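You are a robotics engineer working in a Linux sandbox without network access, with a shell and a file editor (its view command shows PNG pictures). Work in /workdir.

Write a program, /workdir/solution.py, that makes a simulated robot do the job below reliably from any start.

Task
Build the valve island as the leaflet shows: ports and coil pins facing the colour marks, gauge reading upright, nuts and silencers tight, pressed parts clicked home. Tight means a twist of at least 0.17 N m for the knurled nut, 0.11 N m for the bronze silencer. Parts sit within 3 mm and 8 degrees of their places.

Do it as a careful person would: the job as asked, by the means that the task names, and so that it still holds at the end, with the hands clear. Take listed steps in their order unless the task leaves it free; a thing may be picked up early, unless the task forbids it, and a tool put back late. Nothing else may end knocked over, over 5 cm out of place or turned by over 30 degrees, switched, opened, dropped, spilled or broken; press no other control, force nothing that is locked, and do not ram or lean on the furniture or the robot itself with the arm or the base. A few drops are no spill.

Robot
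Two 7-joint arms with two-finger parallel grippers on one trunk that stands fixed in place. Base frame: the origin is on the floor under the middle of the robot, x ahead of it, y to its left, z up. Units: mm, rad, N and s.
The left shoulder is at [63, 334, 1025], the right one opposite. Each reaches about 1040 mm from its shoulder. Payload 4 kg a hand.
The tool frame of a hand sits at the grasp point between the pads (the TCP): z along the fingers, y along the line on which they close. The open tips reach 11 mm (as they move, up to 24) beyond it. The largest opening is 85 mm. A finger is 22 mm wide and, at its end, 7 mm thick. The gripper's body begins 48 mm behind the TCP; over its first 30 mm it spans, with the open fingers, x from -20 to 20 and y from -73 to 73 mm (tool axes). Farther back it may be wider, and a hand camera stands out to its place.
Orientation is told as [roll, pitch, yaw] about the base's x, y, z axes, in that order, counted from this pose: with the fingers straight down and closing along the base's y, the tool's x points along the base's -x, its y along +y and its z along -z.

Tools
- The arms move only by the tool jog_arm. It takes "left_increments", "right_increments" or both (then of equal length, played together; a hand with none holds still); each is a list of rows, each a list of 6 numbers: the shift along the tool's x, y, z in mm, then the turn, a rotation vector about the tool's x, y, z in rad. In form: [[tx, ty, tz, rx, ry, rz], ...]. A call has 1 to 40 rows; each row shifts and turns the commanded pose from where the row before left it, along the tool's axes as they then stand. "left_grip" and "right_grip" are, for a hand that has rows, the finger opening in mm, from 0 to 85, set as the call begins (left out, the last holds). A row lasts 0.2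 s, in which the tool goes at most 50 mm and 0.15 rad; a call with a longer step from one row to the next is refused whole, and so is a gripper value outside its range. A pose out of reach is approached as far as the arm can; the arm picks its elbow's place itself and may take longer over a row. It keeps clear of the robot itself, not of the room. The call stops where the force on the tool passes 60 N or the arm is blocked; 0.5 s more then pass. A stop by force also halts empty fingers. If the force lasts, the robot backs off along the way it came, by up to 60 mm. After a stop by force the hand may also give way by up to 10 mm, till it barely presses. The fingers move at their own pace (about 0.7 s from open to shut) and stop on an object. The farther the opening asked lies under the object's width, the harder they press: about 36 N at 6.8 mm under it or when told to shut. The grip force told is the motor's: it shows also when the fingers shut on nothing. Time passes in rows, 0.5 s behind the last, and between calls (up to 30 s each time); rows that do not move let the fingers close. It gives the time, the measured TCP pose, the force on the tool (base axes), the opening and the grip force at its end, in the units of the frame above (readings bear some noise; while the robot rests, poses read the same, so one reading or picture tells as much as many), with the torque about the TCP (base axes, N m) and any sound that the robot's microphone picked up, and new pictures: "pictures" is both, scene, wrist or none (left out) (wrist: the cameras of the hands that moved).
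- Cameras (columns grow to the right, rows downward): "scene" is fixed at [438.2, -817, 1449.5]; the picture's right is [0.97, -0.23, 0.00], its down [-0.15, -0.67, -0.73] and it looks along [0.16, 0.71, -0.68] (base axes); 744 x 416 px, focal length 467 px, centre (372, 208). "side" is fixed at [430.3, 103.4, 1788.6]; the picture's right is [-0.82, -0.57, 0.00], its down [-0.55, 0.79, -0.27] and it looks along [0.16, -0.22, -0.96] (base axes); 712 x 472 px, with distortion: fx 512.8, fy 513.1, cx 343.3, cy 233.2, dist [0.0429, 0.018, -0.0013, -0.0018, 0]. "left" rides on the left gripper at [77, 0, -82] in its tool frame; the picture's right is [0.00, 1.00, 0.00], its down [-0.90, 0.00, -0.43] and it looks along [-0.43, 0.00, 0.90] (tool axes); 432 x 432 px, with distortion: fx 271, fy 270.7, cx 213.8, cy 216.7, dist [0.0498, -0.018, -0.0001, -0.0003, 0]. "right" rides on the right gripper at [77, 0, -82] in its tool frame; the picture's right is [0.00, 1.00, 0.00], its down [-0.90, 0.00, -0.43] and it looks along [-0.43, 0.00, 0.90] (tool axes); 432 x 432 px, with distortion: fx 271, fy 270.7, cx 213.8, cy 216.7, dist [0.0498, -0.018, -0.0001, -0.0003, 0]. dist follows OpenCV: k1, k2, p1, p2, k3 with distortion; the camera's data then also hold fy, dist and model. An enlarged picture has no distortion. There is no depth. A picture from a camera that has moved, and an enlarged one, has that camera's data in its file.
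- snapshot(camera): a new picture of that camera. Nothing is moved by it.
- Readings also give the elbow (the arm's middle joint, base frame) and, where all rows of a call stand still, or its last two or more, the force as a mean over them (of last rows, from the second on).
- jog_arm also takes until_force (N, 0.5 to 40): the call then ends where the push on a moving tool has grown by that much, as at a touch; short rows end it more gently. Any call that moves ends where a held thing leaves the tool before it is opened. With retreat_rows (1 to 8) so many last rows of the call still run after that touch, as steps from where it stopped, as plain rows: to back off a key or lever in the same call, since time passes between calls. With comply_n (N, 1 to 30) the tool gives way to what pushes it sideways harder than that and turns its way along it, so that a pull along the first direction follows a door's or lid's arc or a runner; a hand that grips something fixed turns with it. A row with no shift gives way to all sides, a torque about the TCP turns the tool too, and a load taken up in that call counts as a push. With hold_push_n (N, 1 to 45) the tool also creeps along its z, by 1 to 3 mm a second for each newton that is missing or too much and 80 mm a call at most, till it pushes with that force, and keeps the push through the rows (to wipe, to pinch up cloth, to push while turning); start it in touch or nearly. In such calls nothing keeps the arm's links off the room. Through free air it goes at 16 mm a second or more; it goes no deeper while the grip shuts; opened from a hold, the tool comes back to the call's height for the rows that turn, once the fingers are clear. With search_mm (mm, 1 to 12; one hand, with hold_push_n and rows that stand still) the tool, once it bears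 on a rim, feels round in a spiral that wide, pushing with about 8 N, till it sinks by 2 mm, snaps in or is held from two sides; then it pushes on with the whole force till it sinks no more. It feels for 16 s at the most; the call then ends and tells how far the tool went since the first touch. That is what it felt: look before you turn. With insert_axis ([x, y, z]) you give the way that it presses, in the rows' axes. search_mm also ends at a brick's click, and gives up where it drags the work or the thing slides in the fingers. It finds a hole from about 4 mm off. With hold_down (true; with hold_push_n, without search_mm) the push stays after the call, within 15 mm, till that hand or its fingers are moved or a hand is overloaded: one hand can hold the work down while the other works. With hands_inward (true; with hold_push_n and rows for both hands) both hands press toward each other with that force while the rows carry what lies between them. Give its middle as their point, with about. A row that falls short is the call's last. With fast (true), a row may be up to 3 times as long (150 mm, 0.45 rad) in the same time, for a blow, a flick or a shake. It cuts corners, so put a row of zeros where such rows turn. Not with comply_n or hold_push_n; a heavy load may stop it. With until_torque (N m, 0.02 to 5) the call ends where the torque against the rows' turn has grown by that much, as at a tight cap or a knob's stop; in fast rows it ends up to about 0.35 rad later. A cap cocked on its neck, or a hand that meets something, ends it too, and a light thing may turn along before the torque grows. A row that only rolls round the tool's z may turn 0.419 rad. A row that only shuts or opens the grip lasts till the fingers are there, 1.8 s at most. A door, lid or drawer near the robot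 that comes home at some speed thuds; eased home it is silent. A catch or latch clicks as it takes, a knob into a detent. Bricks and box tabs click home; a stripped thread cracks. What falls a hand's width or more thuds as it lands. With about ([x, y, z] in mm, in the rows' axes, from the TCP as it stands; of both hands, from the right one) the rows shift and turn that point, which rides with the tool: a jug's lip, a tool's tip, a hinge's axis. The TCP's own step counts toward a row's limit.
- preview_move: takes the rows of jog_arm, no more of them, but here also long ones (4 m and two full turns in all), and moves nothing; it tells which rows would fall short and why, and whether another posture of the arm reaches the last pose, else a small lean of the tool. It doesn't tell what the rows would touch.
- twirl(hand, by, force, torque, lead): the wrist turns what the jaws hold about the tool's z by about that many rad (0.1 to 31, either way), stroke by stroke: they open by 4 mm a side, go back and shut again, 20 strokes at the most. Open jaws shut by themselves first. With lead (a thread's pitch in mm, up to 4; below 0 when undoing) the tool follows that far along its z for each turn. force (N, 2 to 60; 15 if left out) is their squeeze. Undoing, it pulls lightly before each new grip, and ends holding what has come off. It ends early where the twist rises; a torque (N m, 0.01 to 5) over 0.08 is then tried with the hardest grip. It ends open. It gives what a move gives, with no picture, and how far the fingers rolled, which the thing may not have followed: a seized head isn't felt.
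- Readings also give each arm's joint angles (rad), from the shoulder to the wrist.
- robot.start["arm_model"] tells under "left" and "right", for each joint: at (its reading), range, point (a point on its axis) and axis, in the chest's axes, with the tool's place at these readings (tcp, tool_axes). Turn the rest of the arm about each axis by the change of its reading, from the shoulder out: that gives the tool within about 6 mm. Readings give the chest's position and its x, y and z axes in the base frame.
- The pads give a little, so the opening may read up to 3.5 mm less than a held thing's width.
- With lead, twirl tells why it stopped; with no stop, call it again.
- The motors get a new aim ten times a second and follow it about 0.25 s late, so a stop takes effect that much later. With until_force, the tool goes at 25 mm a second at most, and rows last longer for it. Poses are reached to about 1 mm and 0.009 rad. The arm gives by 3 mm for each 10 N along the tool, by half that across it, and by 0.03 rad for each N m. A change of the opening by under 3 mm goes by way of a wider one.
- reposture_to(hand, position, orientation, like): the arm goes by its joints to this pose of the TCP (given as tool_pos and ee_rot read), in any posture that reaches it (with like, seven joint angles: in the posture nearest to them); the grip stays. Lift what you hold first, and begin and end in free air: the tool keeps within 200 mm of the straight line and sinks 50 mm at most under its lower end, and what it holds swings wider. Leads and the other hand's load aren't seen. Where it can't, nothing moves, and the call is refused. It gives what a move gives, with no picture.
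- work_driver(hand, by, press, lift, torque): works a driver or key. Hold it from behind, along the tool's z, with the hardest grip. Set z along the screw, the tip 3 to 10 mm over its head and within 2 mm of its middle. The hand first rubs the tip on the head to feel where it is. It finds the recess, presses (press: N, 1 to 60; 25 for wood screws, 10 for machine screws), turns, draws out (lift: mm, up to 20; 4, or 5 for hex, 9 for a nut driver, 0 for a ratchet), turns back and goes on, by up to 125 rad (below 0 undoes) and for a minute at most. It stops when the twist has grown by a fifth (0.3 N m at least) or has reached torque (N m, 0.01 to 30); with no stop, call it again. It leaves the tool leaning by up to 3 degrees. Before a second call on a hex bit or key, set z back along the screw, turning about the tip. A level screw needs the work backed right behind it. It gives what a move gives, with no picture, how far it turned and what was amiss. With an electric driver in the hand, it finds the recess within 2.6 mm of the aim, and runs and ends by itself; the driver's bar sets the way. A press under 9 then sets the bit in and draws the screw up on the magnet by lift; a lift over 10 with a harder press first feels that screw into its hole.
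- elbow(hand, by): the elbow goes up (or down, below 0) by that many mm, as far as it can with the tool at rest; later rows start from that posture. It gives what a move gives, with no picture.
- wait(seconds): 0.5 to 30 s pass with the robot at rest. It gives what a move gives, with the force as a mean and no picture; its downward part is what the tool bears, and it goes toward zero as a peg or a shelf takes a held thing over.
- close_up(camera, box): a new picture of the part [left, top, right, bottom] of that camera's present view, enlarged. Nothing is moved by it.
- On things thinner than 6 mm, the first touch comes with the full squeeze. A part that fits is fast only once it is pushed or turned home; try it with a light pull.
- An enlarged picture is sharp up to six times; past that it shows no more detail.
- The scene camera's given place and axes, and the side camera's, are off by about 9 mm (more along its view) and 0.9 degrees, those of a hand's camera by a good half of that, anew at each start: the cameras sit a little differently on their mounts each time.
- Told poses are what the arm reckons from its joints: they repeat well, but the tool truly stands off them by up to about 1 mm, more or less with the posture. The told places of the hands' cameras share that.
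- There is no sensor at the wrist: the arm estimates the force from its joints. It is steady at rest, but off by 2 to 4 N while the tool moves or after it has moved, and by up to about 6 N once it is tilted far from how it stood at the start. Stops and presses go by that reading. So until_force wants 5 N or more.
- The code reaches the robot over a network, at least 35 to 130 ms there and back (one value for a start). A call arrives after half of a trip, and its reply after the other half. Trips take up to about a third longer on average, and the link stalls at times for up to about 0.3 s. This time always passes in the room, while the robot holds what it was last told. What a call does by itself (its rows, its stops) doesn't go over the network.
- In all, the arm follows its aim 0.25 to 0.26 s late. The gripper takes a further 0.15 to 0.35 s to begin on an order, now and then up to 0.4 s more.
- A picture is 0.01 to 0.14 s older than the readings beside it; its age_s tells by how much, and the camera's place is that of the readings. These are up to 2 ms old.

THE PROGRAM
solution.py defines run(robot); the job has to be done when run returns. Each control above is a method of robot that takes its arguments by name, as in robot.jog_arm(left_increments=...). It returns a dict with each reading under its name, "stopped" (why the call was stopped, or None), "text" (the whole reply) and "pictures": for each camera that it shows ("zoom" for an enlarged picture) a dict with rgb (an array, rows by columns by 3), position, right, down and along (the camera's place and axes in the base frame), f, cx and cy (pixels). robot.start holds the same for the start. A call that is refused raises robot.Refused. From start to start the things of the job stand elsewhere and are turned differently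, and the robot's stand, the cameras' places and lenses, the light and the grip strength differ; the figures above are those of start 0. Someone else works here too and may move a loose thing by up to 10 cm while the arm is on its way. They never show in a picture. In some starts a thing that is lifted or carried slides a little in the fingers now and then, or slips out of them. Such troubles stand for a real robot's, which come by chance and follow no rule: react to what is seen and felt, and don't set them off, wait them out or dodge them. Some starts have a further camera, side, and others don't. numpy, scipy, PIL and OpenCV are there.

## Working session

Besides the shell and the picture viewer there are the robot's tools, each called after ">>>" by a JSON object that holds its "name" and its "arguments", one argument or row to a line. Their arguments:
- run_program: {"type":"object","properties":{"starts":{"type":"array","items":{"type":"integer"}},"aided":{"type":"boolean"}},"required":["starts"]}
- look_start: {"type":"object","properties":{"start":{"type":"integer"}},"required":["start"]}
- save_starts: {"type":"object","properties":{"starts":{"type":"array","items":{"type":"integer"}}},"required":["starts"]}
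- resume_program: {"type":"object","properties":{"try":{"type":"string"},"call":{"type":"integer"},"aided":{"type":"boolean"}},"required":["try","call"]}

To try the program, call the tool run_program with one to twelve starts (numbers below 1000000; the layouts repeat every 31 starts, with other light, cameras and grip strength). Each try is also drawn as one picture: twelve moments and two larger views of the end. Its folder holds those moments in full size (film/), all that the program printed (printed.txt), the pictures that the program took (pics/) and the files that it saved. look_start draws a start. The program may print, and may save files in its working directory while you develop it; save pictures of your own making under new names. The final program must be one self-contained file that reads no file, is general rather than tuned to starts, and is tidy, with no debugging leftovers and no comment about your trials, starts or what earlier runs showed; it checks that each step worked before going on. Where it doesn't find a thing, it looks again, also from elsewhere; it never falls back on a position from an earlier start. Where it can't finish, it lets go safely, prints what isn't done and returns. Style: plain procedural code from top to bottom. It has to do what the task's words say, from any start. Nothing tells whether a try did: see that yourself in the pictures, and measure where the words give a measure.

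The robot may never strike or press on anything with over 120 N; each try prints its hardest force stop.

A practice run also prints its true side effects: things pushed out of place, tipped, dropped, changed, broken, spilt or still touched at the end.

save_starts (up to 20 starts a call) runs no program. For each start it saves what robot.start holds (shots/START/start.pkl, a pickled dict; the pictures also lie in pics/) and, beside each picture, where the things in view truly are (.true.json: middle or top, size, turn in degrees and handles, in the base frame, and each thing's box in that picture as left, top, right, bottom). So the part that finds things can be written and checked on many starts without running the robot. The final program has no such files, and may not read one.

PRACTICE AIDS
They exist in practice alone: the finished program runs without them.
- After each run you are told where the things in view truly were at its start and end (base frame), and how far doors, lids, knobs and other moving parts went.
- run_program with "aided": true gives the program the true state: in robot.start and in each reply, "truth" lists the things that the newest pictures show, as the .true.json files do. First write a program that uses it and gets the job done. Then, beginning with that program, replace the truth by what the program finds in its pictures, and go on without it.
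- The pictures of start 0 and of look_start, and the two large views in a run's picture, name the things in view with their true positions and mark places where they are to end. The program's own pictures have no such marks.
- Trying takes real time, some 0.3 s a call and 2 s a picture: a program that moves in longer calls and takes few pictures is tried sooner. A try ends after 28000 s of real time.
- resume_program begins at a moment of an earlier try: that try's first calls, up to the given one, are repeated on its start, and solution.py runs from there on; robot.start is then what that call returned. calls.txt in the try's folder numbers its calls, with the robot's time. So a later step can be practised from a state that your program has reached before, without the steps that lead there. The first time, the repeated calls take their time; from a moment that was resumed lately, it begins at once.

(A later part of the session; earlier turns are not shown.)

View /workdir/pics/m.png

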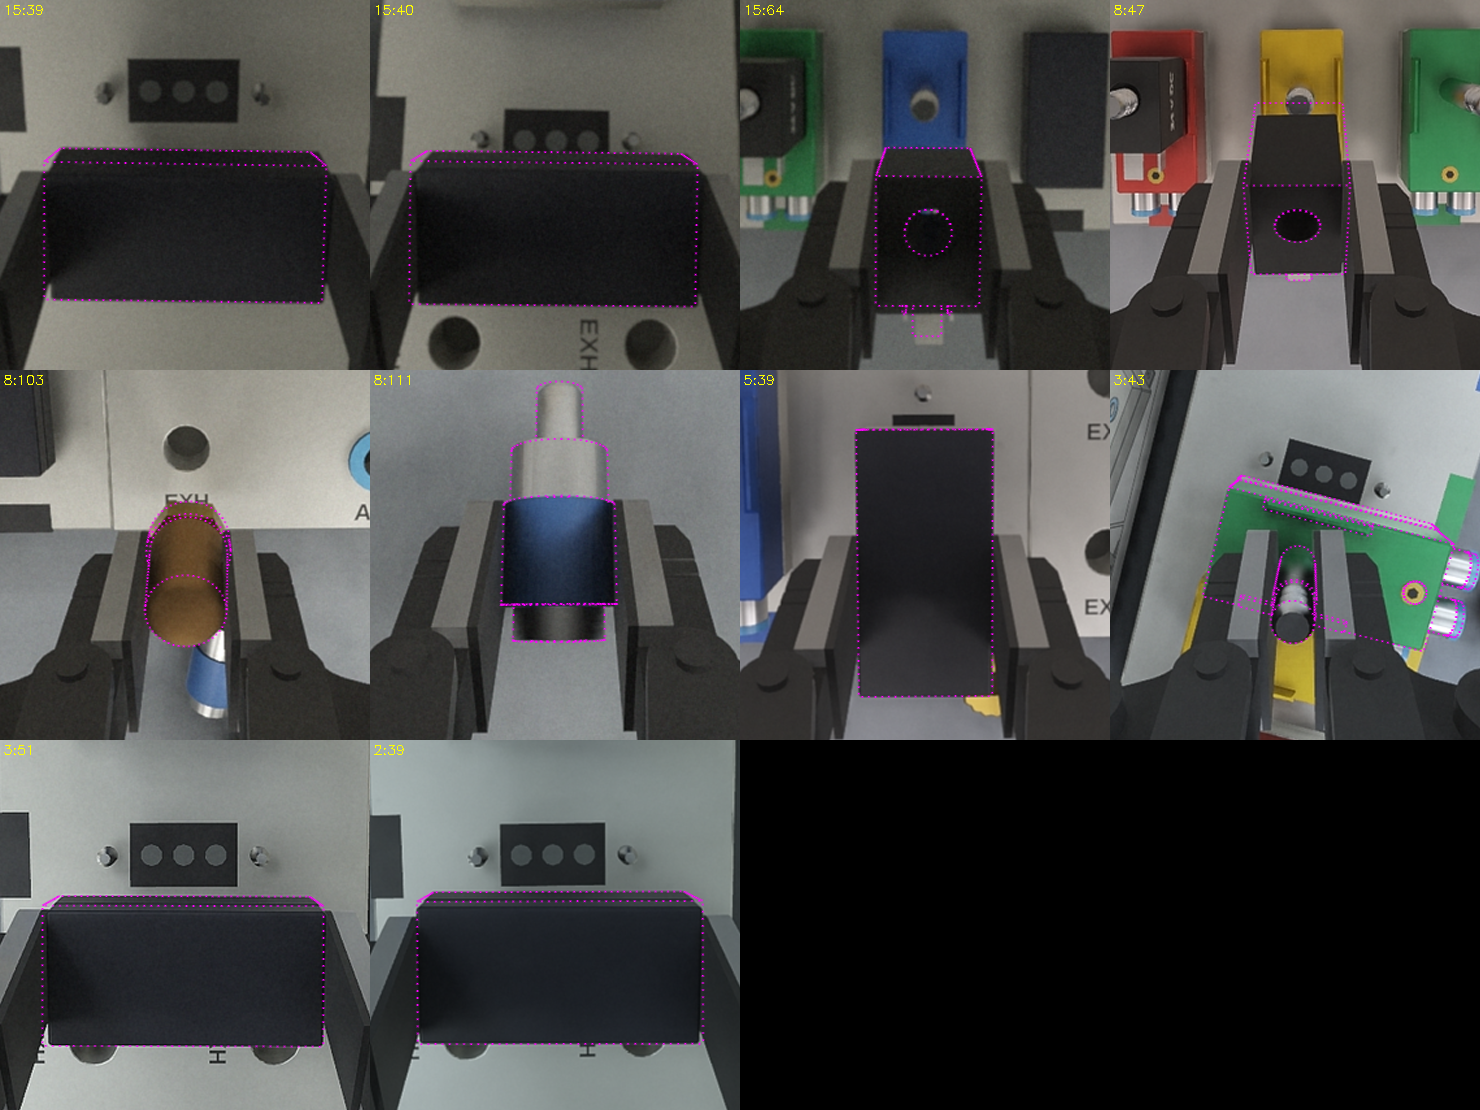

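```bash
cd /workdir && wc -l src/*.py dev/*.py && cat mk.sh && cat /tmp/bash_jobs.1000/9a8ddb030de4/stdout | tail -30
```

```text
    20 src/00_head.py
   102 src/10_geometry.py
   123 src/20_models.py
   142 src/30_arms.py
    63 src/40_pictures.py
    71 src/42_edges.py
    70 src/45_manifold.py
   255 src/50_finding.py
   330 src/60_planning.py
   138 src/70_looking.py
   320 src/80_handling.py
   143 src/90_job.py
    64 dev/base.py
    53 dev/cal0.py
    32 dev/drift.py
    25 dev/e1.py
    29 dev/e2.py
    29 dev/e3.py
    16 dev/e4.py
    12 dev/ed.py
    46 dev/hooks.py
    25 dev/kin.py
  1799 dev/lib.py
    18 dev/mc.py
    20 dev/mc2.py
    41 dev/meas.py
    13 dev/mont.py
     1 dev/none.py
    31 dev/off.py
    10 dev/pv.py
    15 dev/recal.py
    18 dev/tload.py
    21 dev/tplan.py
    19 dev/tsurv.py
    20 dev/x1.py
    63 dev/x2.py
    30 dev/x3.py
    38 dev/xh.py
  4265 total
#!/bin/bash
cd /workdir
python3 - "$@" <<'PY'
import sys,glob
fs=sorted(glob.glob('src/*.py'))
if len(sys.argv)>1: fs+=['dev/hooks.py']+sys.argv[1:]
open('solution.py','w').write('\n\n\n'.join(open(f).read().strip('\n') for f in fs)+'\n')
open('dev/lib.py','w').write('\n\n\n'.join(open(f).read().strip('\n') for f in sorted(glob.glob('src/*.py')))+'\n')
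PY
python3 -m py_compile solution.py
nut 92 full 65  .  .  .  .  .  .  .  .  .  5  5  5  5  0  0
nut 92 full 72  .  .  .  .  .  .  .  .  .  5  5  5  4  2  0
nut 92 full 79  .  .  .  .  .  .  .  .  .  6  5  5  5  0  0
nut 92 bare 65  5  5  5  6  6  6  6  6  5  5  5  5  5  0  0
nut 92 bare 72  5  5  5  5  6  6  6  5  5  5  5  5  4  2  0
nut 92 bare 79  5  6  6  .  .  .  .  6  6  6  5  5  5  0  0
nut 104 full 65  .  .  .  .  .  .  .  .  .  2  2  2  2  0  0
nut 104 full 72  .  .  .  .  .  .  .  .  6  2  2  2  2  0  0
nut 104 full 79  .  .  .  .  .  .  .  .  5  2  2  2  2  0  0
nut 104 bare 65  2  2  2  2  3  3  2  2  2  2  2  2  2  0  0
nut 104 bare 72  2  2  2  2  3  3  2  2  2  2  2  2  2  0  0
nut 104 bare 79  2  2  2  2  2  2  2  2  2  2  2  2  2  0  0
nut staged 4 nudged 1 bad 0 t 2.2 7.2
coil staged 16 nudged 0 bad 0 t 1.1 4.2
plate staged 2 nudged 0 bad 0 t 0.4 2.7
blue valve staged 5 nudged 0 bad 0 t 2.4 20.4
gauge staged 6 nudged 0 bad 0 t 1.4 7.9
coupling staged 0 nudged 0 bad 0 t 2.2 3.9

silencer staged 13 nudged 3 bad 3 t 4.6 7.9 (618,24 94,-3 h89 t90) (668,24 84,61 h264 t90) (668,-76 73,-68 h128 t90)
coupling staged 14 nudged 4 bad 1 t 5.3 8.4 (668,24 65,71 h162 t180)
coil staged 7 nudged 12 bad 5 t 3.8 19.3 (718,-26 110,-323 h62 t90) (668,74 78,-59 h282 t90) (618,-76 178,181 h349 t90) (618,-26 77,60 h213 t90) (618,-76 195,-443 h59 t90)
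blue valve staged 4 nudged 6 bad 3 t 5.7 16.4 (768,-76 91,-341 h65 t90) (768,-26 112,-415 h354 t90) (618,74 83,-131 h287 t90)
nut staged 11 nudged 1 bad 4 t 3.8 8.3 (718,-76 157,168 h256 t90) (718,-26 66,64 h70 t180) (668,-26 81,139 h335 t180) (618,24 65,131 h149 t180)
```

```bash
cd /workdir && cat src/00_head.py src/10_geometry.py src/20_models.py
```

```text
"""Builds the valve island: valves and plate, coils, nuts, silencers, then gauge and coupling.

Lengths are in mm. A pose is a 4 x 4 matrix, in the base frame unless said otherwise.
"""
from functools import lru_cache

import cv2
import numpy as np
from numpy.linalg import inv, norm
from scipy.optimize import least_squares
from scipy.spatial.transform import Rotation

HANDS = ("left", "right")
SIDE = {"left": 1, "right": -1}

# All that is known of the robot and the bench; filled in as the job goes on.
world = {}


def note(*a): pass
# ---------------------------------------------------------------- geometry

def shift(x=0.0, y=0.0, z=0.0):
    pose = np.eye(4)
    pose[:3, 3] = x, y, z
    return pose


def turn(axis, degrees):
    """A turn about the x, y or z axis."""
    i, j = {"x": (1, 2), "y": (2, 0), "z": (0, 1)}[axis]
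    c, s = np.cos(np.radians(degrees)), np.sin(np.radians(degrees))
    pose = np.eye(4)
    pose[i, i], pose[i, j], pose[j, i], pose[j, j] = c, -s, s, c
    return pose


def twist(six):
    """A shift and a rotation vector as one pose."""
    pose = shift(*six[:3])
    pose[:3, :3] = cv2.Rodrigues(np.array(six[3:6], float))[0]
    return pose


def untwist(pose):
    return np.r_[pose[:3, 3], Rotation.from_matrix(pose[:3, :3]).as_rotvec()]


def apply(pose, points):
    return np.asarray(points, float) @ pose[:3, :3].T + pose[:3, 3]


def unit(vectors):
    return vectors / np.maximum(norm(vectors, axis=-1, keepdims=True), 1e-9)


def solid(lower, upper, colour, smooth=False):
    """The convex body between two rings of corners, with points sampled along its edges."""
    n = len(lower)
    corners = np.vstack([lower, upper])
    ahead = np.roll(np.arange(n), -1)
    axis = upper.mean(0) - lower.mean(0)
    normals = unit(np.vstack([np.cross(lower[ahead] - lower, upper - lower), -axis, axis]))
    offsets = np.sum(normals * np.vstack([lower, lower[0], upper[0]]), 1)
    samples = []
    for i, j in enumerate(ahead):
        for a, b, other, soft in ((i, j, n, False), (n + i, n + j, n + 1, False), (j, n + j, j, smooth)):
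            edge = corners[b] - corners[a]
            count = int(np.ceil(norm(edge) / 1.5 - 0.2))
            for k in range(count):
                samples.append(np.r_[corners[a] + edge * (k + 0.5) / count, unit(edge),
                                     normals[i], normals[other], soft])
    return {"corners": corners, "normals": normals, "offsets": offsets, "colour": colour,
            "edges": np.array(samples)}


def box(x0, x1, y0, y1, z0, z1, colour=None):
    ring = np.array([[x0, y0, 0], [x1, y0, 0], [x1, y1, 0], [x0, y1, 0]], float)
    return solid(ring + [0, 0, z0], ring + [0, 0, z1], colour)


def drum(r0, r1, z0, z1, colour=None, at=np.eye(4), sides=24):
    """A cylinder or cone about the z axis of the pose 'at'."""
    angles = np.arange(sides) * 2 * np.pi / sides
    ring = np.c_[np.cos(angles), np.sin(angles), np.zeros(sides)]
    return solid(apply(at, ring * r0 + [0, 0, z0]), apply(at, ring * r1 + [0, 0, z1]), colour, sides > 6)


def placed(solids, pose):
    """The solids' corners and faces once they stand at a pose."""
    result = []
    for body in solids:
        normals = body["normals"] @ pose[:3, :3].T
        result.append({"corners": apply(pose, body["corners"]), "normals": normals,
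                       "offsets": body["offsets"] + normals @ pose[:3, 3], "colour": body["colour"]})
    return result


def moved(body, offset):
    """A solid shifted by an offset, edges and all."""
    return {**placed([body], shift(*offset))[0], "edges": body["edges"] + np.r_[offset, np.zeros(10)]}


def corners_of(solids):
    return np.vstack([body["corners"] for body in solids])


def tilt_of(pose):
    return np.degrees(np.arccos(np.clip(pose[..., 2, 2], -1, 1)))


def hidden(points, eye, solids, shrink=0.2):
    """Which points one of the solids hides from the eye."""
    result = np.zeros(len(points), bool)
    for body in solids:
        outside = points @ body["normals"].T - body["offsets"] + shrink
        rate = (eye - points) @ body["normals"].T + 1e-9
        crossing = -outside / rate
        enters = np.where(rate < 0, crossing, 0).max(1)
        leaves = np.where(rate > 0, crossing, 1).min(1)
        result |= enters < leaves
    return result
# ---------------------------------------------------------------- the things

# The manifold's frame lies on its top at the middle station; x points away from the colour marks.
BENCH_HEIGHT = 740.0
MANIFOLD_HEIGHT = 36.0
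STATIONS = (108.0, 54.0, 0.0, -54.0, -108.0)
EXHAUST_PORTS = ((26.0, -162.0), (-26.0, -162.0))
GAUGE_PORT = (26.0, -220.0)
AIR_PORT = (-30.0, -220.0)
VALVE_COLOURS = ("red", "yellow", "green", "blue")


# A part's frame lies under its middle or bore, and is turned like the manifold's once it is fitted.
def valve_solids(colour):
    solids = [box(-30, 30, -15, 15, 0, 9.5), box(-29.7, 29.7, -14.7, 14.7, 9.5, 27.8, colour),
              drum(4.5, 4.5, 28, 58, at=shift(8)), drum(4, 4, 58, 69.5, at=shift(8)),
              drum(3, 3, 27.8, 28, at=shift(-23.3))]
    for side in (-1, 1):
        port = shift(0, 7 * side, 18) @ turn("y", -90)
        solids += [drum(5, 5, 30, 37.3, at=port), drum(5, 5, 37.3, 39.3, at=port),
                   box(-8, 20, 13 * side - 1.2, 13 * side + 1.2, 27.8, 30, colour)]
    return solids


SOLIDS = {
    **{colour + " valve": valve_solids(colour) for colour in VALVE_COLOURS},
    "plate": [box(-30, 30, -15, 15, 0, 15.8, "black"), drum(2.8, 2.8, -0.1, 0, "black", shift(21)),
              drum(2.8, 2.8, -0.1, 0, "black", shift(-21))],
    "coil": [box(-16, 12, -11, 11, 0, 30, "black"), drum(5, 5, 30, 30.1, "black"), drum(5, 5, -0.1, 0, "black"),
             box(-26, -16, -3.2, 3.2, 23.2, 24), box(-26, -16, 5.1, 5.9, 7.7, 14), box(-26, -16, -5.9, -5.1, 7.7, 14)],
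    "nut": [drum(12.1, 12.1, 3, 14.6, "yellow"), drum(10, 10, 0, 3, "yellow"),
            drum(4.3, 4.3, 14.9, 15), drum(4.3, 4.3, -0.1, 0)],
    "silencer": [drum(9.8, 8.4, 16.5, 43.3, "bronze"), drum(10.7, 10.7, 8, 16.5, "yellow"),
                 drum(6.3, 6.3, 0, 8, "yellow")],
    "coupling": [drum(11.5, 11.5, 25.5, 45.3, "blue"), drum(10.2, 10.2, 14, 25.5), drum(5, 5, 0, 14),
                 drum(9, 9, 45.3, 52), drum(5.4, 5.4, 52, 52.1, "blue")],
    "gauge": [drum(19.7, 19.7, 22, 40, "black"), drum(18.1, 18.1, 40, 40.1, "white"), drum(7, 7, 14, 22),
              drum(4, 4, 0, 14)],
}


KEY_COLOUR = {**{colour + " valve": colour for colour in VALVE_COLOURS}, "plate": "black", "coil": "black",
              "nut": "yellow", "silencer": "bronze", "coupling": "blue", "gauge": "white"}
COUNT = {kind: {"coil": 4, "nut": 4, "silencer": 2}.get(kind, 1) for kind in SOLIDS}
ROUND = ("nut", "silencer", "coupling", "gauge")
DIAL_HEIGHT = 40.0
NEEDLE_HEADING = 135.0      # where the gauge's needle rests when its dial reads upright

# What is fixed to the bench, in the manifold's frame.
BENCH = box(-278, 226, -651, 545, -37, -36)
MANIFOLD = box(-52, 52, -250, 135, -36, 0)
BLOCK = box(-48, 67, -432, -317, -36, -16)
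SCREW_TABS = [box(24, 46, -265, 151, -36, -31), box(-46, -24, -265, 151, -36, -31), box(-1, 20, -446, -303, -36, -31)]
MANIFOLD_PAINTED = ([box(-53, -43, -121, 121, -14, 0)],
                    [drum(9, 9, 0, 2, at=shift(*port)) for port in (GAUGE_PORT, AIR_PORT)],
                    [box(-15, 15, station - 9, station + 9, -1, 0) for station in STATIONS])
WALL = box(224, 400, -800, 700, -36, 900)

# The leaflet's frame lies at the middle of its lower edge, its z running up the sheet.
LEAFLET_LEAN = 15.0
LEAFLET = box(0, 3, -210, 210, 0, 303)
LEAFLET_PRINT = box(0, 1, -205, 205, 40, 303)
LEAFLET_FOOT = placed([box(0, 121, -210, 210, 0, 3)], turn("y", -LEAFLET_LEAN))[0]


# The steps of the leaflet, in its order: each part and its place in the manifold's frame.
STEPS = ([(colour + " valve", (0, y, 0)) for colour, y in zip(VALVE_COLOURS, STATIONS)]
         + [("plate", (0, STATIONS[4], 0))]
         + [("coil", (8, y, 28)) for y in STATIONS[:4]]
         + [("nut", (8, y, 58)) for y in STATIONS[:4]]
         + [("silencer", (*port, -7.7)) for port in EXHAUST_PORTS]
         + [("gauge", (*GAUGE_PORT, -12)), ("coupling", (*AIR_PORT, -12))])

# How far above its place a part meets the rim of its pins, stem or port, and how far once it has entered.
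ENTRY = {"valve": (8.0, 4.5), "plate": (8.0, 4.5), "coil": (42.0, 30.0), "nut": (12.0, 9.8),
         "silencer": (8.0, 6.8), "gauge": (13.5, 9.0), "coupling": (13.5, 9.0)}

# For screwing: the hand's lean, its opening and fingertip height while rolling, the rounds that it takes,
# the fingertip height while tightening, and the twist that counts as tight (N m).
THREADS = {"nut": {"lean": 25, "opening": 26.5, "rolling": 7.5, "rounds": 27, "tightening": 7.0, "twist": 0.17},
           "silencer": {"lean": 16, "opening": 21.0, "rolling": 27.0, "rounds": 17, "tightening": 13.0, "twist": 0.11}}
STROKE = 36         # degrees that a tightening stroke goes to either side
FIRST_TURN = 40     # degrees that start a thread before the part is let go

# What the manifold's top shows round the places of the parts.
LANDMARKS = ([box(-15, 15, y - 9, y + 9, 0, 0.1) for y in STATIONS]
             + [drum(3, 3, 0.1, 0.2, at=shift(x, y)) for x in (-9, 0, 9) for y in STATIONS]
             + [drum(6.5, 6.5, 0, 0.1, at=shift(*port)) for port in EXHAUST_PORTS]
             + [drum(bore + rim, bore + rim, top - 0.1, top, at=shift(*port))
                for rim, top in ((4.1, 1.4), (0, 1.5)) for port, bore in ((GAUGE_PORT, 4.3), (AIR_PORT, 5.3))])


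def middle_of(kind):
    """The middle of a part's coloured body."""
    return next(body for body in SOLIDS[kind] if body["colour"])["corners"].mean(0)


def fingertip(opening):
    """How far the fingertips reach beyond the TCP."""
    return np.sqrt(57.15 ** 2 - (opening / 2 - 5) ** 2) - 32.8


def slab(half_width, lower, upper):
    """A body of one width between two cuts, each given as (from y, to y, z)."""
    rings = [np.array([[-half_width, y0, z], [half_width, y0, z], [half_width, y1, z], [-half_width, y1, z]], float)
             for y0, y1, z in (lower, upper)]
    return solid(*rings, None)


def finger_solids(opening):
    """Both fingers in the tool's frame: pad, back, knuckle and links."""
    tip, y = fingertip(opening), opening / 2
    finger = [box(-11, 11, y, y + 7.3, tip - 38, tip), slab(8, (y, y + 14, tip - 33), (y, y + 12, tip - 9)),
              slab(13.5, (y + 2, y + 28, tip - 44), (y + 2, y + 14, tip - 33)),
              slab(19.5, (5, 21, -77), (y + 1, y + 15, tip - 38)),
              slab(13.5, (40, 73, -78), (y + 14, y + 28, tip - 44))]
    return finger + placed(finger, turn("z", 180))


# The rest of the hand: palm, cable box, camera, the wrist's own camera; and rings round the last link.
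HAND_BOXES = [box(-32, 32, -68, 68, -95, -72), box(-56, -37, -20, 20, -118, -82), box(37, 97, -17, 17, -118, -80),
              box(40, 85, -47, 47, -170, -138)]
HAND_RINGS = corners_of([drum(46, 50, z, z - 15, sides=14) for z in range(-95, -380, -30)])
```

```bash
cd /workdir && cat src/30_arms.py src/40_pictures.py src/42_edges.py src/45_manifold.py
```

```text
# ---------------------------------------------------------------- arms

FINGERS_DOWN = turn("x", 180)       # the hand's camera is on the side away from the robot
UPPER_ARM = 421.0
FOREARM = 314.5
WRIST_BEHIND_TCP = 309.5
CAMERA_LEAN = 25.5
CAMERA_MOUNT = shift(77, 0, -82) @ turn("y", -CAMERA_LEAN) @ turn("z", 90)
REST_JOINTS = [-1.12, 0.61, -1.47, 1.77, 0.67, 1.27, -0.49]     # either arm at rest, its elbow up and out


def command(name, **arguments):
    reply = getattr(world["robot"], name)(**arguments)
    if "left_tool_pos" in reply:
        world["reading"] = reply
    return reply


def reading(hand, name):
    return np.array(world["reading"][hand + "_" + name], float)


def tool_pose(hand):
    roll, pitch, yaw = np.degrees(reading(hand, "ee_rot"))
    return shift(*reading(hand, "tool_pos")) @ turn("z", yaw) @ turn("y", pitch) @ turn("x", roll) @ turn("y", 180)


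def aimed(point, heading, lean):
    """The tool at a point, its fingers leaning toward a heading, its camera on top."""
    return shift(*point) @ turn("z", heading) @ turn("y", -lean) @ FINGERS_DOWN


def shoulder(hand):
    return np.array([60.0, 330.0 * SIDE[hand], 1025.0])


def bearing(hand, point):
    way = np.asarray(point)[..., :2] - shoulder(hand)[:2]
    return np.degrees(np.arctan2(way[..., 1], way[..., 0]))


def wrapped(degrees):
    return (degrees + 180) % 360 - 180


def wrist(poses):
    return poses[..., :3, 3] - WRIST_BEHIND_TCP * poses[..., :3, 2]


def heading_of(poses):
    """Where the tool's camera would point to if the tool were set upright."""
    axes = poses[..., :3, :3] * [1, -1, -1]
    return np.degrees(np.arctan2(axes[..., 1, 0] - axes[..., 0, 1], axes[..., 0, 0] + axes[..., 1, 1]))


def wrist_turn(hand, poses):
    """How far the last joint is turned at each pose, if the elbow stands up and out."""
    way = wrist(poses) - shoulder(hand)
    span = np.clip(norm(way, axis=-1, keepdims=True), 250, 725)
    outward = unit(np.cross([0, 0, SIDE[hand]], way))
    to_elbow = unit(outward + SIDE[hand] * np.cross(unit(way), outward))
    along = (span ** 2 + FOREARM ** 2 - UPPER_ARM ** 2) / (2 * span)
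    forearm = along * unit(way) - np.sqrt(FOREARM ** 2 - along ** 2) * to_elbow
    return np.degrees(np.arctan2(*(np.sum(forearm * poses[..., :3, axis], -1) for axis in (1, 0))))


def coordinates(hand, pose, turned=None):
    """Place, lean and heading, the heading counted so that no move crosses the last joint's stop."""
    turned = wrist_turn(hand, pose) if turned is None else turned
    middle = bearing(hand, wrist(pose)) - 50 * SIDE[hand]
    heading = middle + wrapped(heading_of(pose) - turned - middle) + turned
    lean = untwist(pose @ FINGERS_DOWN @ turn("z", -heading))
    return np.r_[pose[:3, 3], lean[3:], heading]


def path_through(hand, poses, mm, rad, turned=None):
    """The poses, with steps of at most mm and rad filled in between."""
    stages = [coordinates(hand, poses[0], turned)]
    for pose in poses[1:]:
        first = stages[-1]
        way = coordinates(hand, pose) - first
        if abs(wrapped(way[6])) < 35:
            way[6] = wrapped(way[6])
        count = int(np.ceil(max(norm(way[:3]) / mm, (norm(way[3:6]) + abs(np.radians(way[6]))) / rad) - 1e-6))
        stages += [first + way * (i + 1) / count for i in range(count)]
    return [twist(stage) @ turn("z", stage[6]) @ FINGERS_DOWN for stage in stages]


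def rows_of(path):
    return [untwist(inv(a) @ b).tolist() for a, b in zip(path, path[1:])]


def rows_through(hand, poses, mm=45.0, rad=0.13):
    """The rows that take the tool from where it is through the poses."""
    last_joint = np.degrees(reading(hand, "joint angles")[6])
    return rows_of(path_through(hand, [tool_pose(hand), *poses], mm, rad, -SIDE[hand] * last_joint))


def jog(hand, rows, grip=None, **options):
    if grip is not None:
        options[hand + "_grip"] = float(np.clip(grip, 0, 85))
    for first in range(0, len(rows), 40):
        reply = command("jog_arm", **{hand + "_increments": rows[first:first + 40]}, **options)
        if reply["stopped"]:
            break
    return reply


def still(count):
    return [[0.0] * 6] * count


def set_fingers(hand, opening):
    jog(hand, still(1), opening)


def error_to(hand, pose):
    """How far the tool is from a pose, in mm and degrees."""
    error = untwist(inv(tool_pose(hand)) @ pose)
    return norm(error[:3]), np.degrees(norm(error[3:]))


def move(hand, *poses, mm=45.0, rad=0.13, grip=None, within=3.0):
    """Goes through the poses and trims the last one. Tells whether the tool got there."""
    reply = jog(hand, rows_through(hand, poses, mm, rad) + still(1), grip)
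    for _ in range(4):
        off, askew = error_to(hand, poses[-1])
        if reply["stopped"] or off > 25 or askew > 10 or (off < within and askew < within):
            break
        reply = jog(hand, rows_through(hand, poses[-1:], 10.0) + still(1))
    off, askew = error_to(hand, poses[-1])
    return not reply["stopped"] and off < 3 and askew < 3


def viewpoint(point, distance, heading, lean=CAMERA_LEAN):
    """The tool pose from which the hand's camera looks straight at a point."""
    camera = aimed([0, 0, 0], heading, lean) @ CAMERA_MOUNT
    return aimed(np.asarray(point) - apply(camera, [0, 0, distance]), heading, lean)


def rest_pose(hand):
    return aimed([450, 400 * SIDE[hand], 1000], 0, 5)
# ---------------------------------------------------------------- pictures

FAINT_EDGE = 0.6        # a step in tone that counts as half an edge


def tones(rgb):
    """The picture smoothed and evenly exposed, with its dark tones spread."""
    return np.sqrt(cv2.GaussianBlur(np.float32(rgb * (120 / max(np.median(rgb), 1))), (0, 0), 0.7))


def photograph(hand, point=None, radius=0.0):
    """A picture from a hand's camera: its whole view, or enlarged round a point."""
    lens = world["lens"][hand]
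    size = lens["rgb"].shape[0]
    frame = [0, 0, size, size]
    if point is not None:
        x, y, z = apply(inv(tool_pose(hand) @ CAMERA_MOUNT @ world["mount error"][hand]), point)
        half = np.clip(lens["f"] * radius / z, size / 12, size / 2)
        u, v = np.clip([lens["cx"] + lens["f"] * x / z, lens["cy"] + lens["f"] * y / z], half, size - half)
        frame = [int(u - half), int(v - half), int(u - half) + int(2 * half), int(v - half) + int(2 * half)]
    shot = command("close_up", camera=hand, box=frame)["pictures"]["zoom"]
    told = shift(*shot["position"])
    told[:3, :3] = np.c_[shot["right"], shot["down"], shot["along"]]
    return {"rgb": shot["rgb"], "f": shot["f"], "centre": np.array([shot["cx"], shot["cy"]]) - 0.5,
            "tones": tones(shot["rgb"]), "told": told, "camera": told @ world["mount error"][hand],
            "tool": tool_pose(hand), "fingers": placed(finger_solids(reading(hand, "width")), tool_pose(hand))}


def project(picture, points):
    local = (np.asarray(points, float) - picture["camera"][:3, 3]) @ picture["camera"][:3, :3]
    return picture["centre"] + picture["f"] * local[..., :2] / np.maximum(local[..., 2:], 1.0)


def on_level(picture, pixels, z):
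    """Where the rays through pixels meet a level plane."""
    flat = (np.asarray(pixels, float) - picture["centre"]) / picture["f"]
    rays = np.concatenate([flat, np.ones_like(flat[..., :1])], -1) @ picture["camera"][:3, :3].T
    eye = picture["camera"][:3, 3]
    return eye + rays * (z - eye[2]) / rays[..., 2:]


def sample(image, pixels):
    pixels = pixels.astype(np.float32)
    return cv2.remap(image, pixels[..., 0], pixels[..., 1], cv2.INTER_LINEAR)


def grid(half_x, half_y, step):
    """Points of the plane z = 0, with x along the rows and y along the columns."""
    x, y = np.meshgrid(np.arange(-half_x, half_x + step / 2, step),
                       np.arange(-half_y, half_y + step / 2, step), indexing="ij")
    return np.dstack([x, y, np.zeros_like(x)])


def best_match(image, pattern):
    """How well the pattern fits at best, and how many rows and columns off the middle it does."""
    scores = np.nan_to_num(cv2.matchTemplate(image, pattern, cv2.TM_CCOEFF_NORMED))
    inner = scores[1:-1, 1:-1]
    i, j = np.add(np.unravel_index(inner.argmax(), inner.shape), 1)
    offset = []
    for (a, b, c), index, size in ((scores[i - 1:i + 2, j], i, scores.shape[0]),
                                   (scores[i, j - 1:j + 2], j, scores.shape[1])):
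        offset.append(index - (size - 1) / 2 + np.clip((c - a) / (4 * b - 2 * a - 2 * c + 1e-9), -1, 1))
    return float(scores[i, j]), np.array(offset)
def silhouette(picture, solids, grow=0):
    """The pixels that the solids cover."""
    mask = np.zeros(picture["rgb"].shape[:2], np.uint8)
    for body in solids:
        corners = body["corners"]
        depth = apply(inv(picture["camera"]), corners)[:, 2] - 10
        if depth.min() < 0:
            cuts = [a + (b - a) * da / (da - db) for a, da in zip(corners, depth) if da > 0
                    for b, db in zip(corners, depth) if db < 0]
            corners = np.vstack([corners[depth > 0], *cuts])
        if len(corners):
            hull = cv2.convexHull(np.round(16 * project(picture, corners)).astype(np.int32))
            cv2.fillConvexPoly(mask, hull, 1, cv2.LINE_8, 4)
    return cv2.dilate(mask, disc(grow)) > 0


def disc(radius):
    return (norm(grid(int(radius), int(radius), 1), axis=2) <= radius + 0.3).astype(np.uint8)


def outline(picture, solids, pose, screens):
    """Points of the edges that show, the edges' directions, and the share that no screen hides."""
    eye = apply(inv(pose), picture["camera"][:3, 3])
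    edges = np.vstack([body["edges"] for body in solids])
    first, second = (np.sum((eye - edges[:, :3]) * edges[:, k:k + 3], 1) > 0 for k in (6, 9))
    edges = edges[(first != second) | (first & (edges[:, 12] == 0))]
    edges = edges[~hidden(edges[:, :3], eye, solids)]
    points = apply(pose, edges[:, :3])
    pixels = project(picture, points)
    shows = (pixels > 3).all(1) & (pixels < len(picture["rgb"]) - 4).all(1)
    shows &= ~hidden(points + 3 * unit(picture["camera"][:3, 3] - points), picture["camera"][:3, 3], screens, -1.5)
    return points[shows], edges[shows, 3:6] @ pose[:3, :3].T, shows.mean()


def fit_edges(picture, solids, pose, screens, frame, play, reaches=(4.0, 2.0, 1.0), faint=FAINT_EDGE):
    """Draws a thing's pose to the edges in a picture.

    'play' is how far it may shift along and turn about the frame's axes (mm, degrees). Gives the
    pose, the share of its edges that the picture bears out, and the share that is in view.
    """
    stiffness = np.diag(1 / np.maximum(np.r_[play[:3], np.radians(play[3:])], 1e-4) ** 2)
    pixel = apply(inv(picture["camera"]), frame[:3, 3])[2] / picture["f"]
    step = max(pixel / 2, 0.15)
    guess, change, score, share = pose, np.zeros(6), 0.0, 0.0
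    for reach in reaches:
        points, directions, share = outline(picture, solids, pose, screens)
        if len(points) < 15:
            return guess, 0.0, share
        pixels = project(picture, points)
        along = (project(picture, points + 0.1 * directions) - pixels) * 10 * pixel
        across = unit(along)[:, ::-1] * [1, -1]
        offsets = step * np.arange(-int(2 * reach / step) - 9, int(2 * reach / step) + 10)
        profiles = sample(picture["tones"], pixels[:, None] + across[:, None] * offsets[:, None] / pixel)
        slopes = norm(profiles[:, 4:] - profiles[:, :-4], axis=2)
        before, slopes, after = slopes[:, :-2], slopes[:, 1:-1], slopes[:, 2:]
        peaks = (slopes > before) & (slopes >= after)
        offsets = offsets[3:-3] + peaks * step * (after - before) / (4 * slopes - 2 * before - 2 * after + 1e-6)
        sharp = slopes - cv2.erode(slopes, np.ones((1, 13), np.uint8))
        strength = peaks * sharp ** 2 / (sharp ** 2 + faint ** 2)
        rates = np.stack([np.sum((project(picture, apply(frame @ twist(nudge) @ inv(frame), points)) - pixels)
                                 * across, 1) for nudge in 1e-3 * np.eye(6)], 1) * 1e3 * pixel
        lengths, begun = norm(along, axis=1), change
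        for width in np.geomspace(reach, max(reach * 0.4, 0.7 * pixel), 6):
            misses = offsets - (rates @ (change - begun))[:, None]
            votes = strength * np.exp(-0.5 * (misses / width) ** 2)
            weights = votes * (lengths / (votes.sum(1) + 0.3))[:, None] / (0.5 + width) ** 2
            change = change + np.linalg.solve((rates.T * weights.sum(1)) @ rates + stiffness,
                                              rates.T @ np.sum(weights * misses, 1) - stiffness @ change)
        pose = frame @ twist(change) @ inv(frame) @ guess
        score = float(votes.max(1) @ lengths / lengths.sum())
    return pose, score, share
# ---------------------------------------------------------------- the manifold, and the cameras' true mounts

def manifold_paint(points):
    """The colours of the manifold's top at points of its frame."""
    x, y = points[..., 0], points[..., 1]
    paint = np.empty(points.shape, np.float32)
    paint[:] = 100, 104, 110
    paint[(abs(x) < 52) & (y < 135) & (y > -251)] = 140, 140, 136
    marks = [(175, 55, 50), (190, 155, 45), (45, 130, 70), (55, 85, 165), (45, 45, 45)]
    for station, mark in zip(STATIONS, marks):
        paint[(abs(x) < 15) & (abs(y - station) < 9)] = 40
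        paint[(abs(x + 48) < 4.5) & (abs(y - station) < 12)] = mark
        for dot in (-9, 0, 9):
            paint[np.hypot(x - dot, y - station) < 3] = 88
    for port in (GAUGE_PORT, AIR_PORT):
        paint[abs(np.hypot(x - port[0], y - port[1]) - 7) < 2] = 75, 145, 195
    return paint


def spot_manifold(picture):
    """The manifold's rough pose in a picture from above, and how well it fits."""
    middle = on_level(picture, picture["centre"], BENCH_HEIGHT + MANIFOLD_HEIGHT)
    pattern = cv2.blur(manifold_paint(grid(60, 204, 3) + [0, -58, 0]), (2, 2))
    image = cv2.blur(picture["rgb"].astype(np.float32), (3, 3))
    found = []
    for heading in range(-60, 61, 2):
        frame = shift(*middle) @ turn("z", heading)
        score, offset = best_match(sample(image, project(picture, apply(frame, grid(300, 330, 3)))), pattern)
        found.append((score, frame @ shift(3 * offset[0], 3 * offset[1] + 58)))
    return max(found, key=lambda item: item[0])


def spot_gaskets(picture, manifold, reach):
    """The stations whose gaskets show, each with the pixel of its middle."""
    pattern = cv2.GaussianBlur(manifold_paint(grid(18, 13, 0.25))[..., 1], (0, 0), 1.5)
    grey = picture["rgb"].mean(2).astype(np.float32)
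    seen = []
    for station in STATIONS:
        frame = manifold @ shift(y=station)
        patch = sample(grey, project(picture, apply(frame, grid(18 + reach, 13 + reach, 0.25))))
        score, offset = best_match(patch, pattern)
        if score > (0.8 if reach > 5 else 0.92):
            seen.append((station, project(picture, apply(frame, np.r_[offset * 0.25, 0]))))
    return seen


def solve_mount(pictures, manifold):
    """The camera's error on its mount, the manifold's pose and the misfit that is left, in mm."""
    def poses(values):
        return twist(values[:6]), manifold @ shift(*values[6:9]) @ turn("z", values[9])

    def misfits(values, sightings):
        error, pose = poses(values)
        result = [values[:6] / [60, 60, 60, 0.1, 0.1, 0.1], values[8:9]]
        for picture, station, pixel in sightings:
            point = apply(pose, [0, station, 0])
            scale = norm(point - picture["told"][:3, 3]) / picture["f"]
            result.append((project({**picture, "camera": picture["told"] @ error}, point) - pixel) * scale)
        return np.concatenate(result)

    values = np.zeros(10)
    for reach in (22, 8, 2):
        error, pose = poses(values)
        sightings = [(picture, *seen) for picture in pictures
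                     for seen in spot_gaskets({**picture, "camera": picture["told"] @ error}, pose, reach)]
        if len(sightings) < 8:
            return error, pose, np.inf
        solution = least_squares(misfits, values, args=(sightings,), loss="soft_l1", f_scale=0.5, x_scale="jac")
        values = solution.x
    return (*poses(values), float(np.std(solution.fun[7:])))
```

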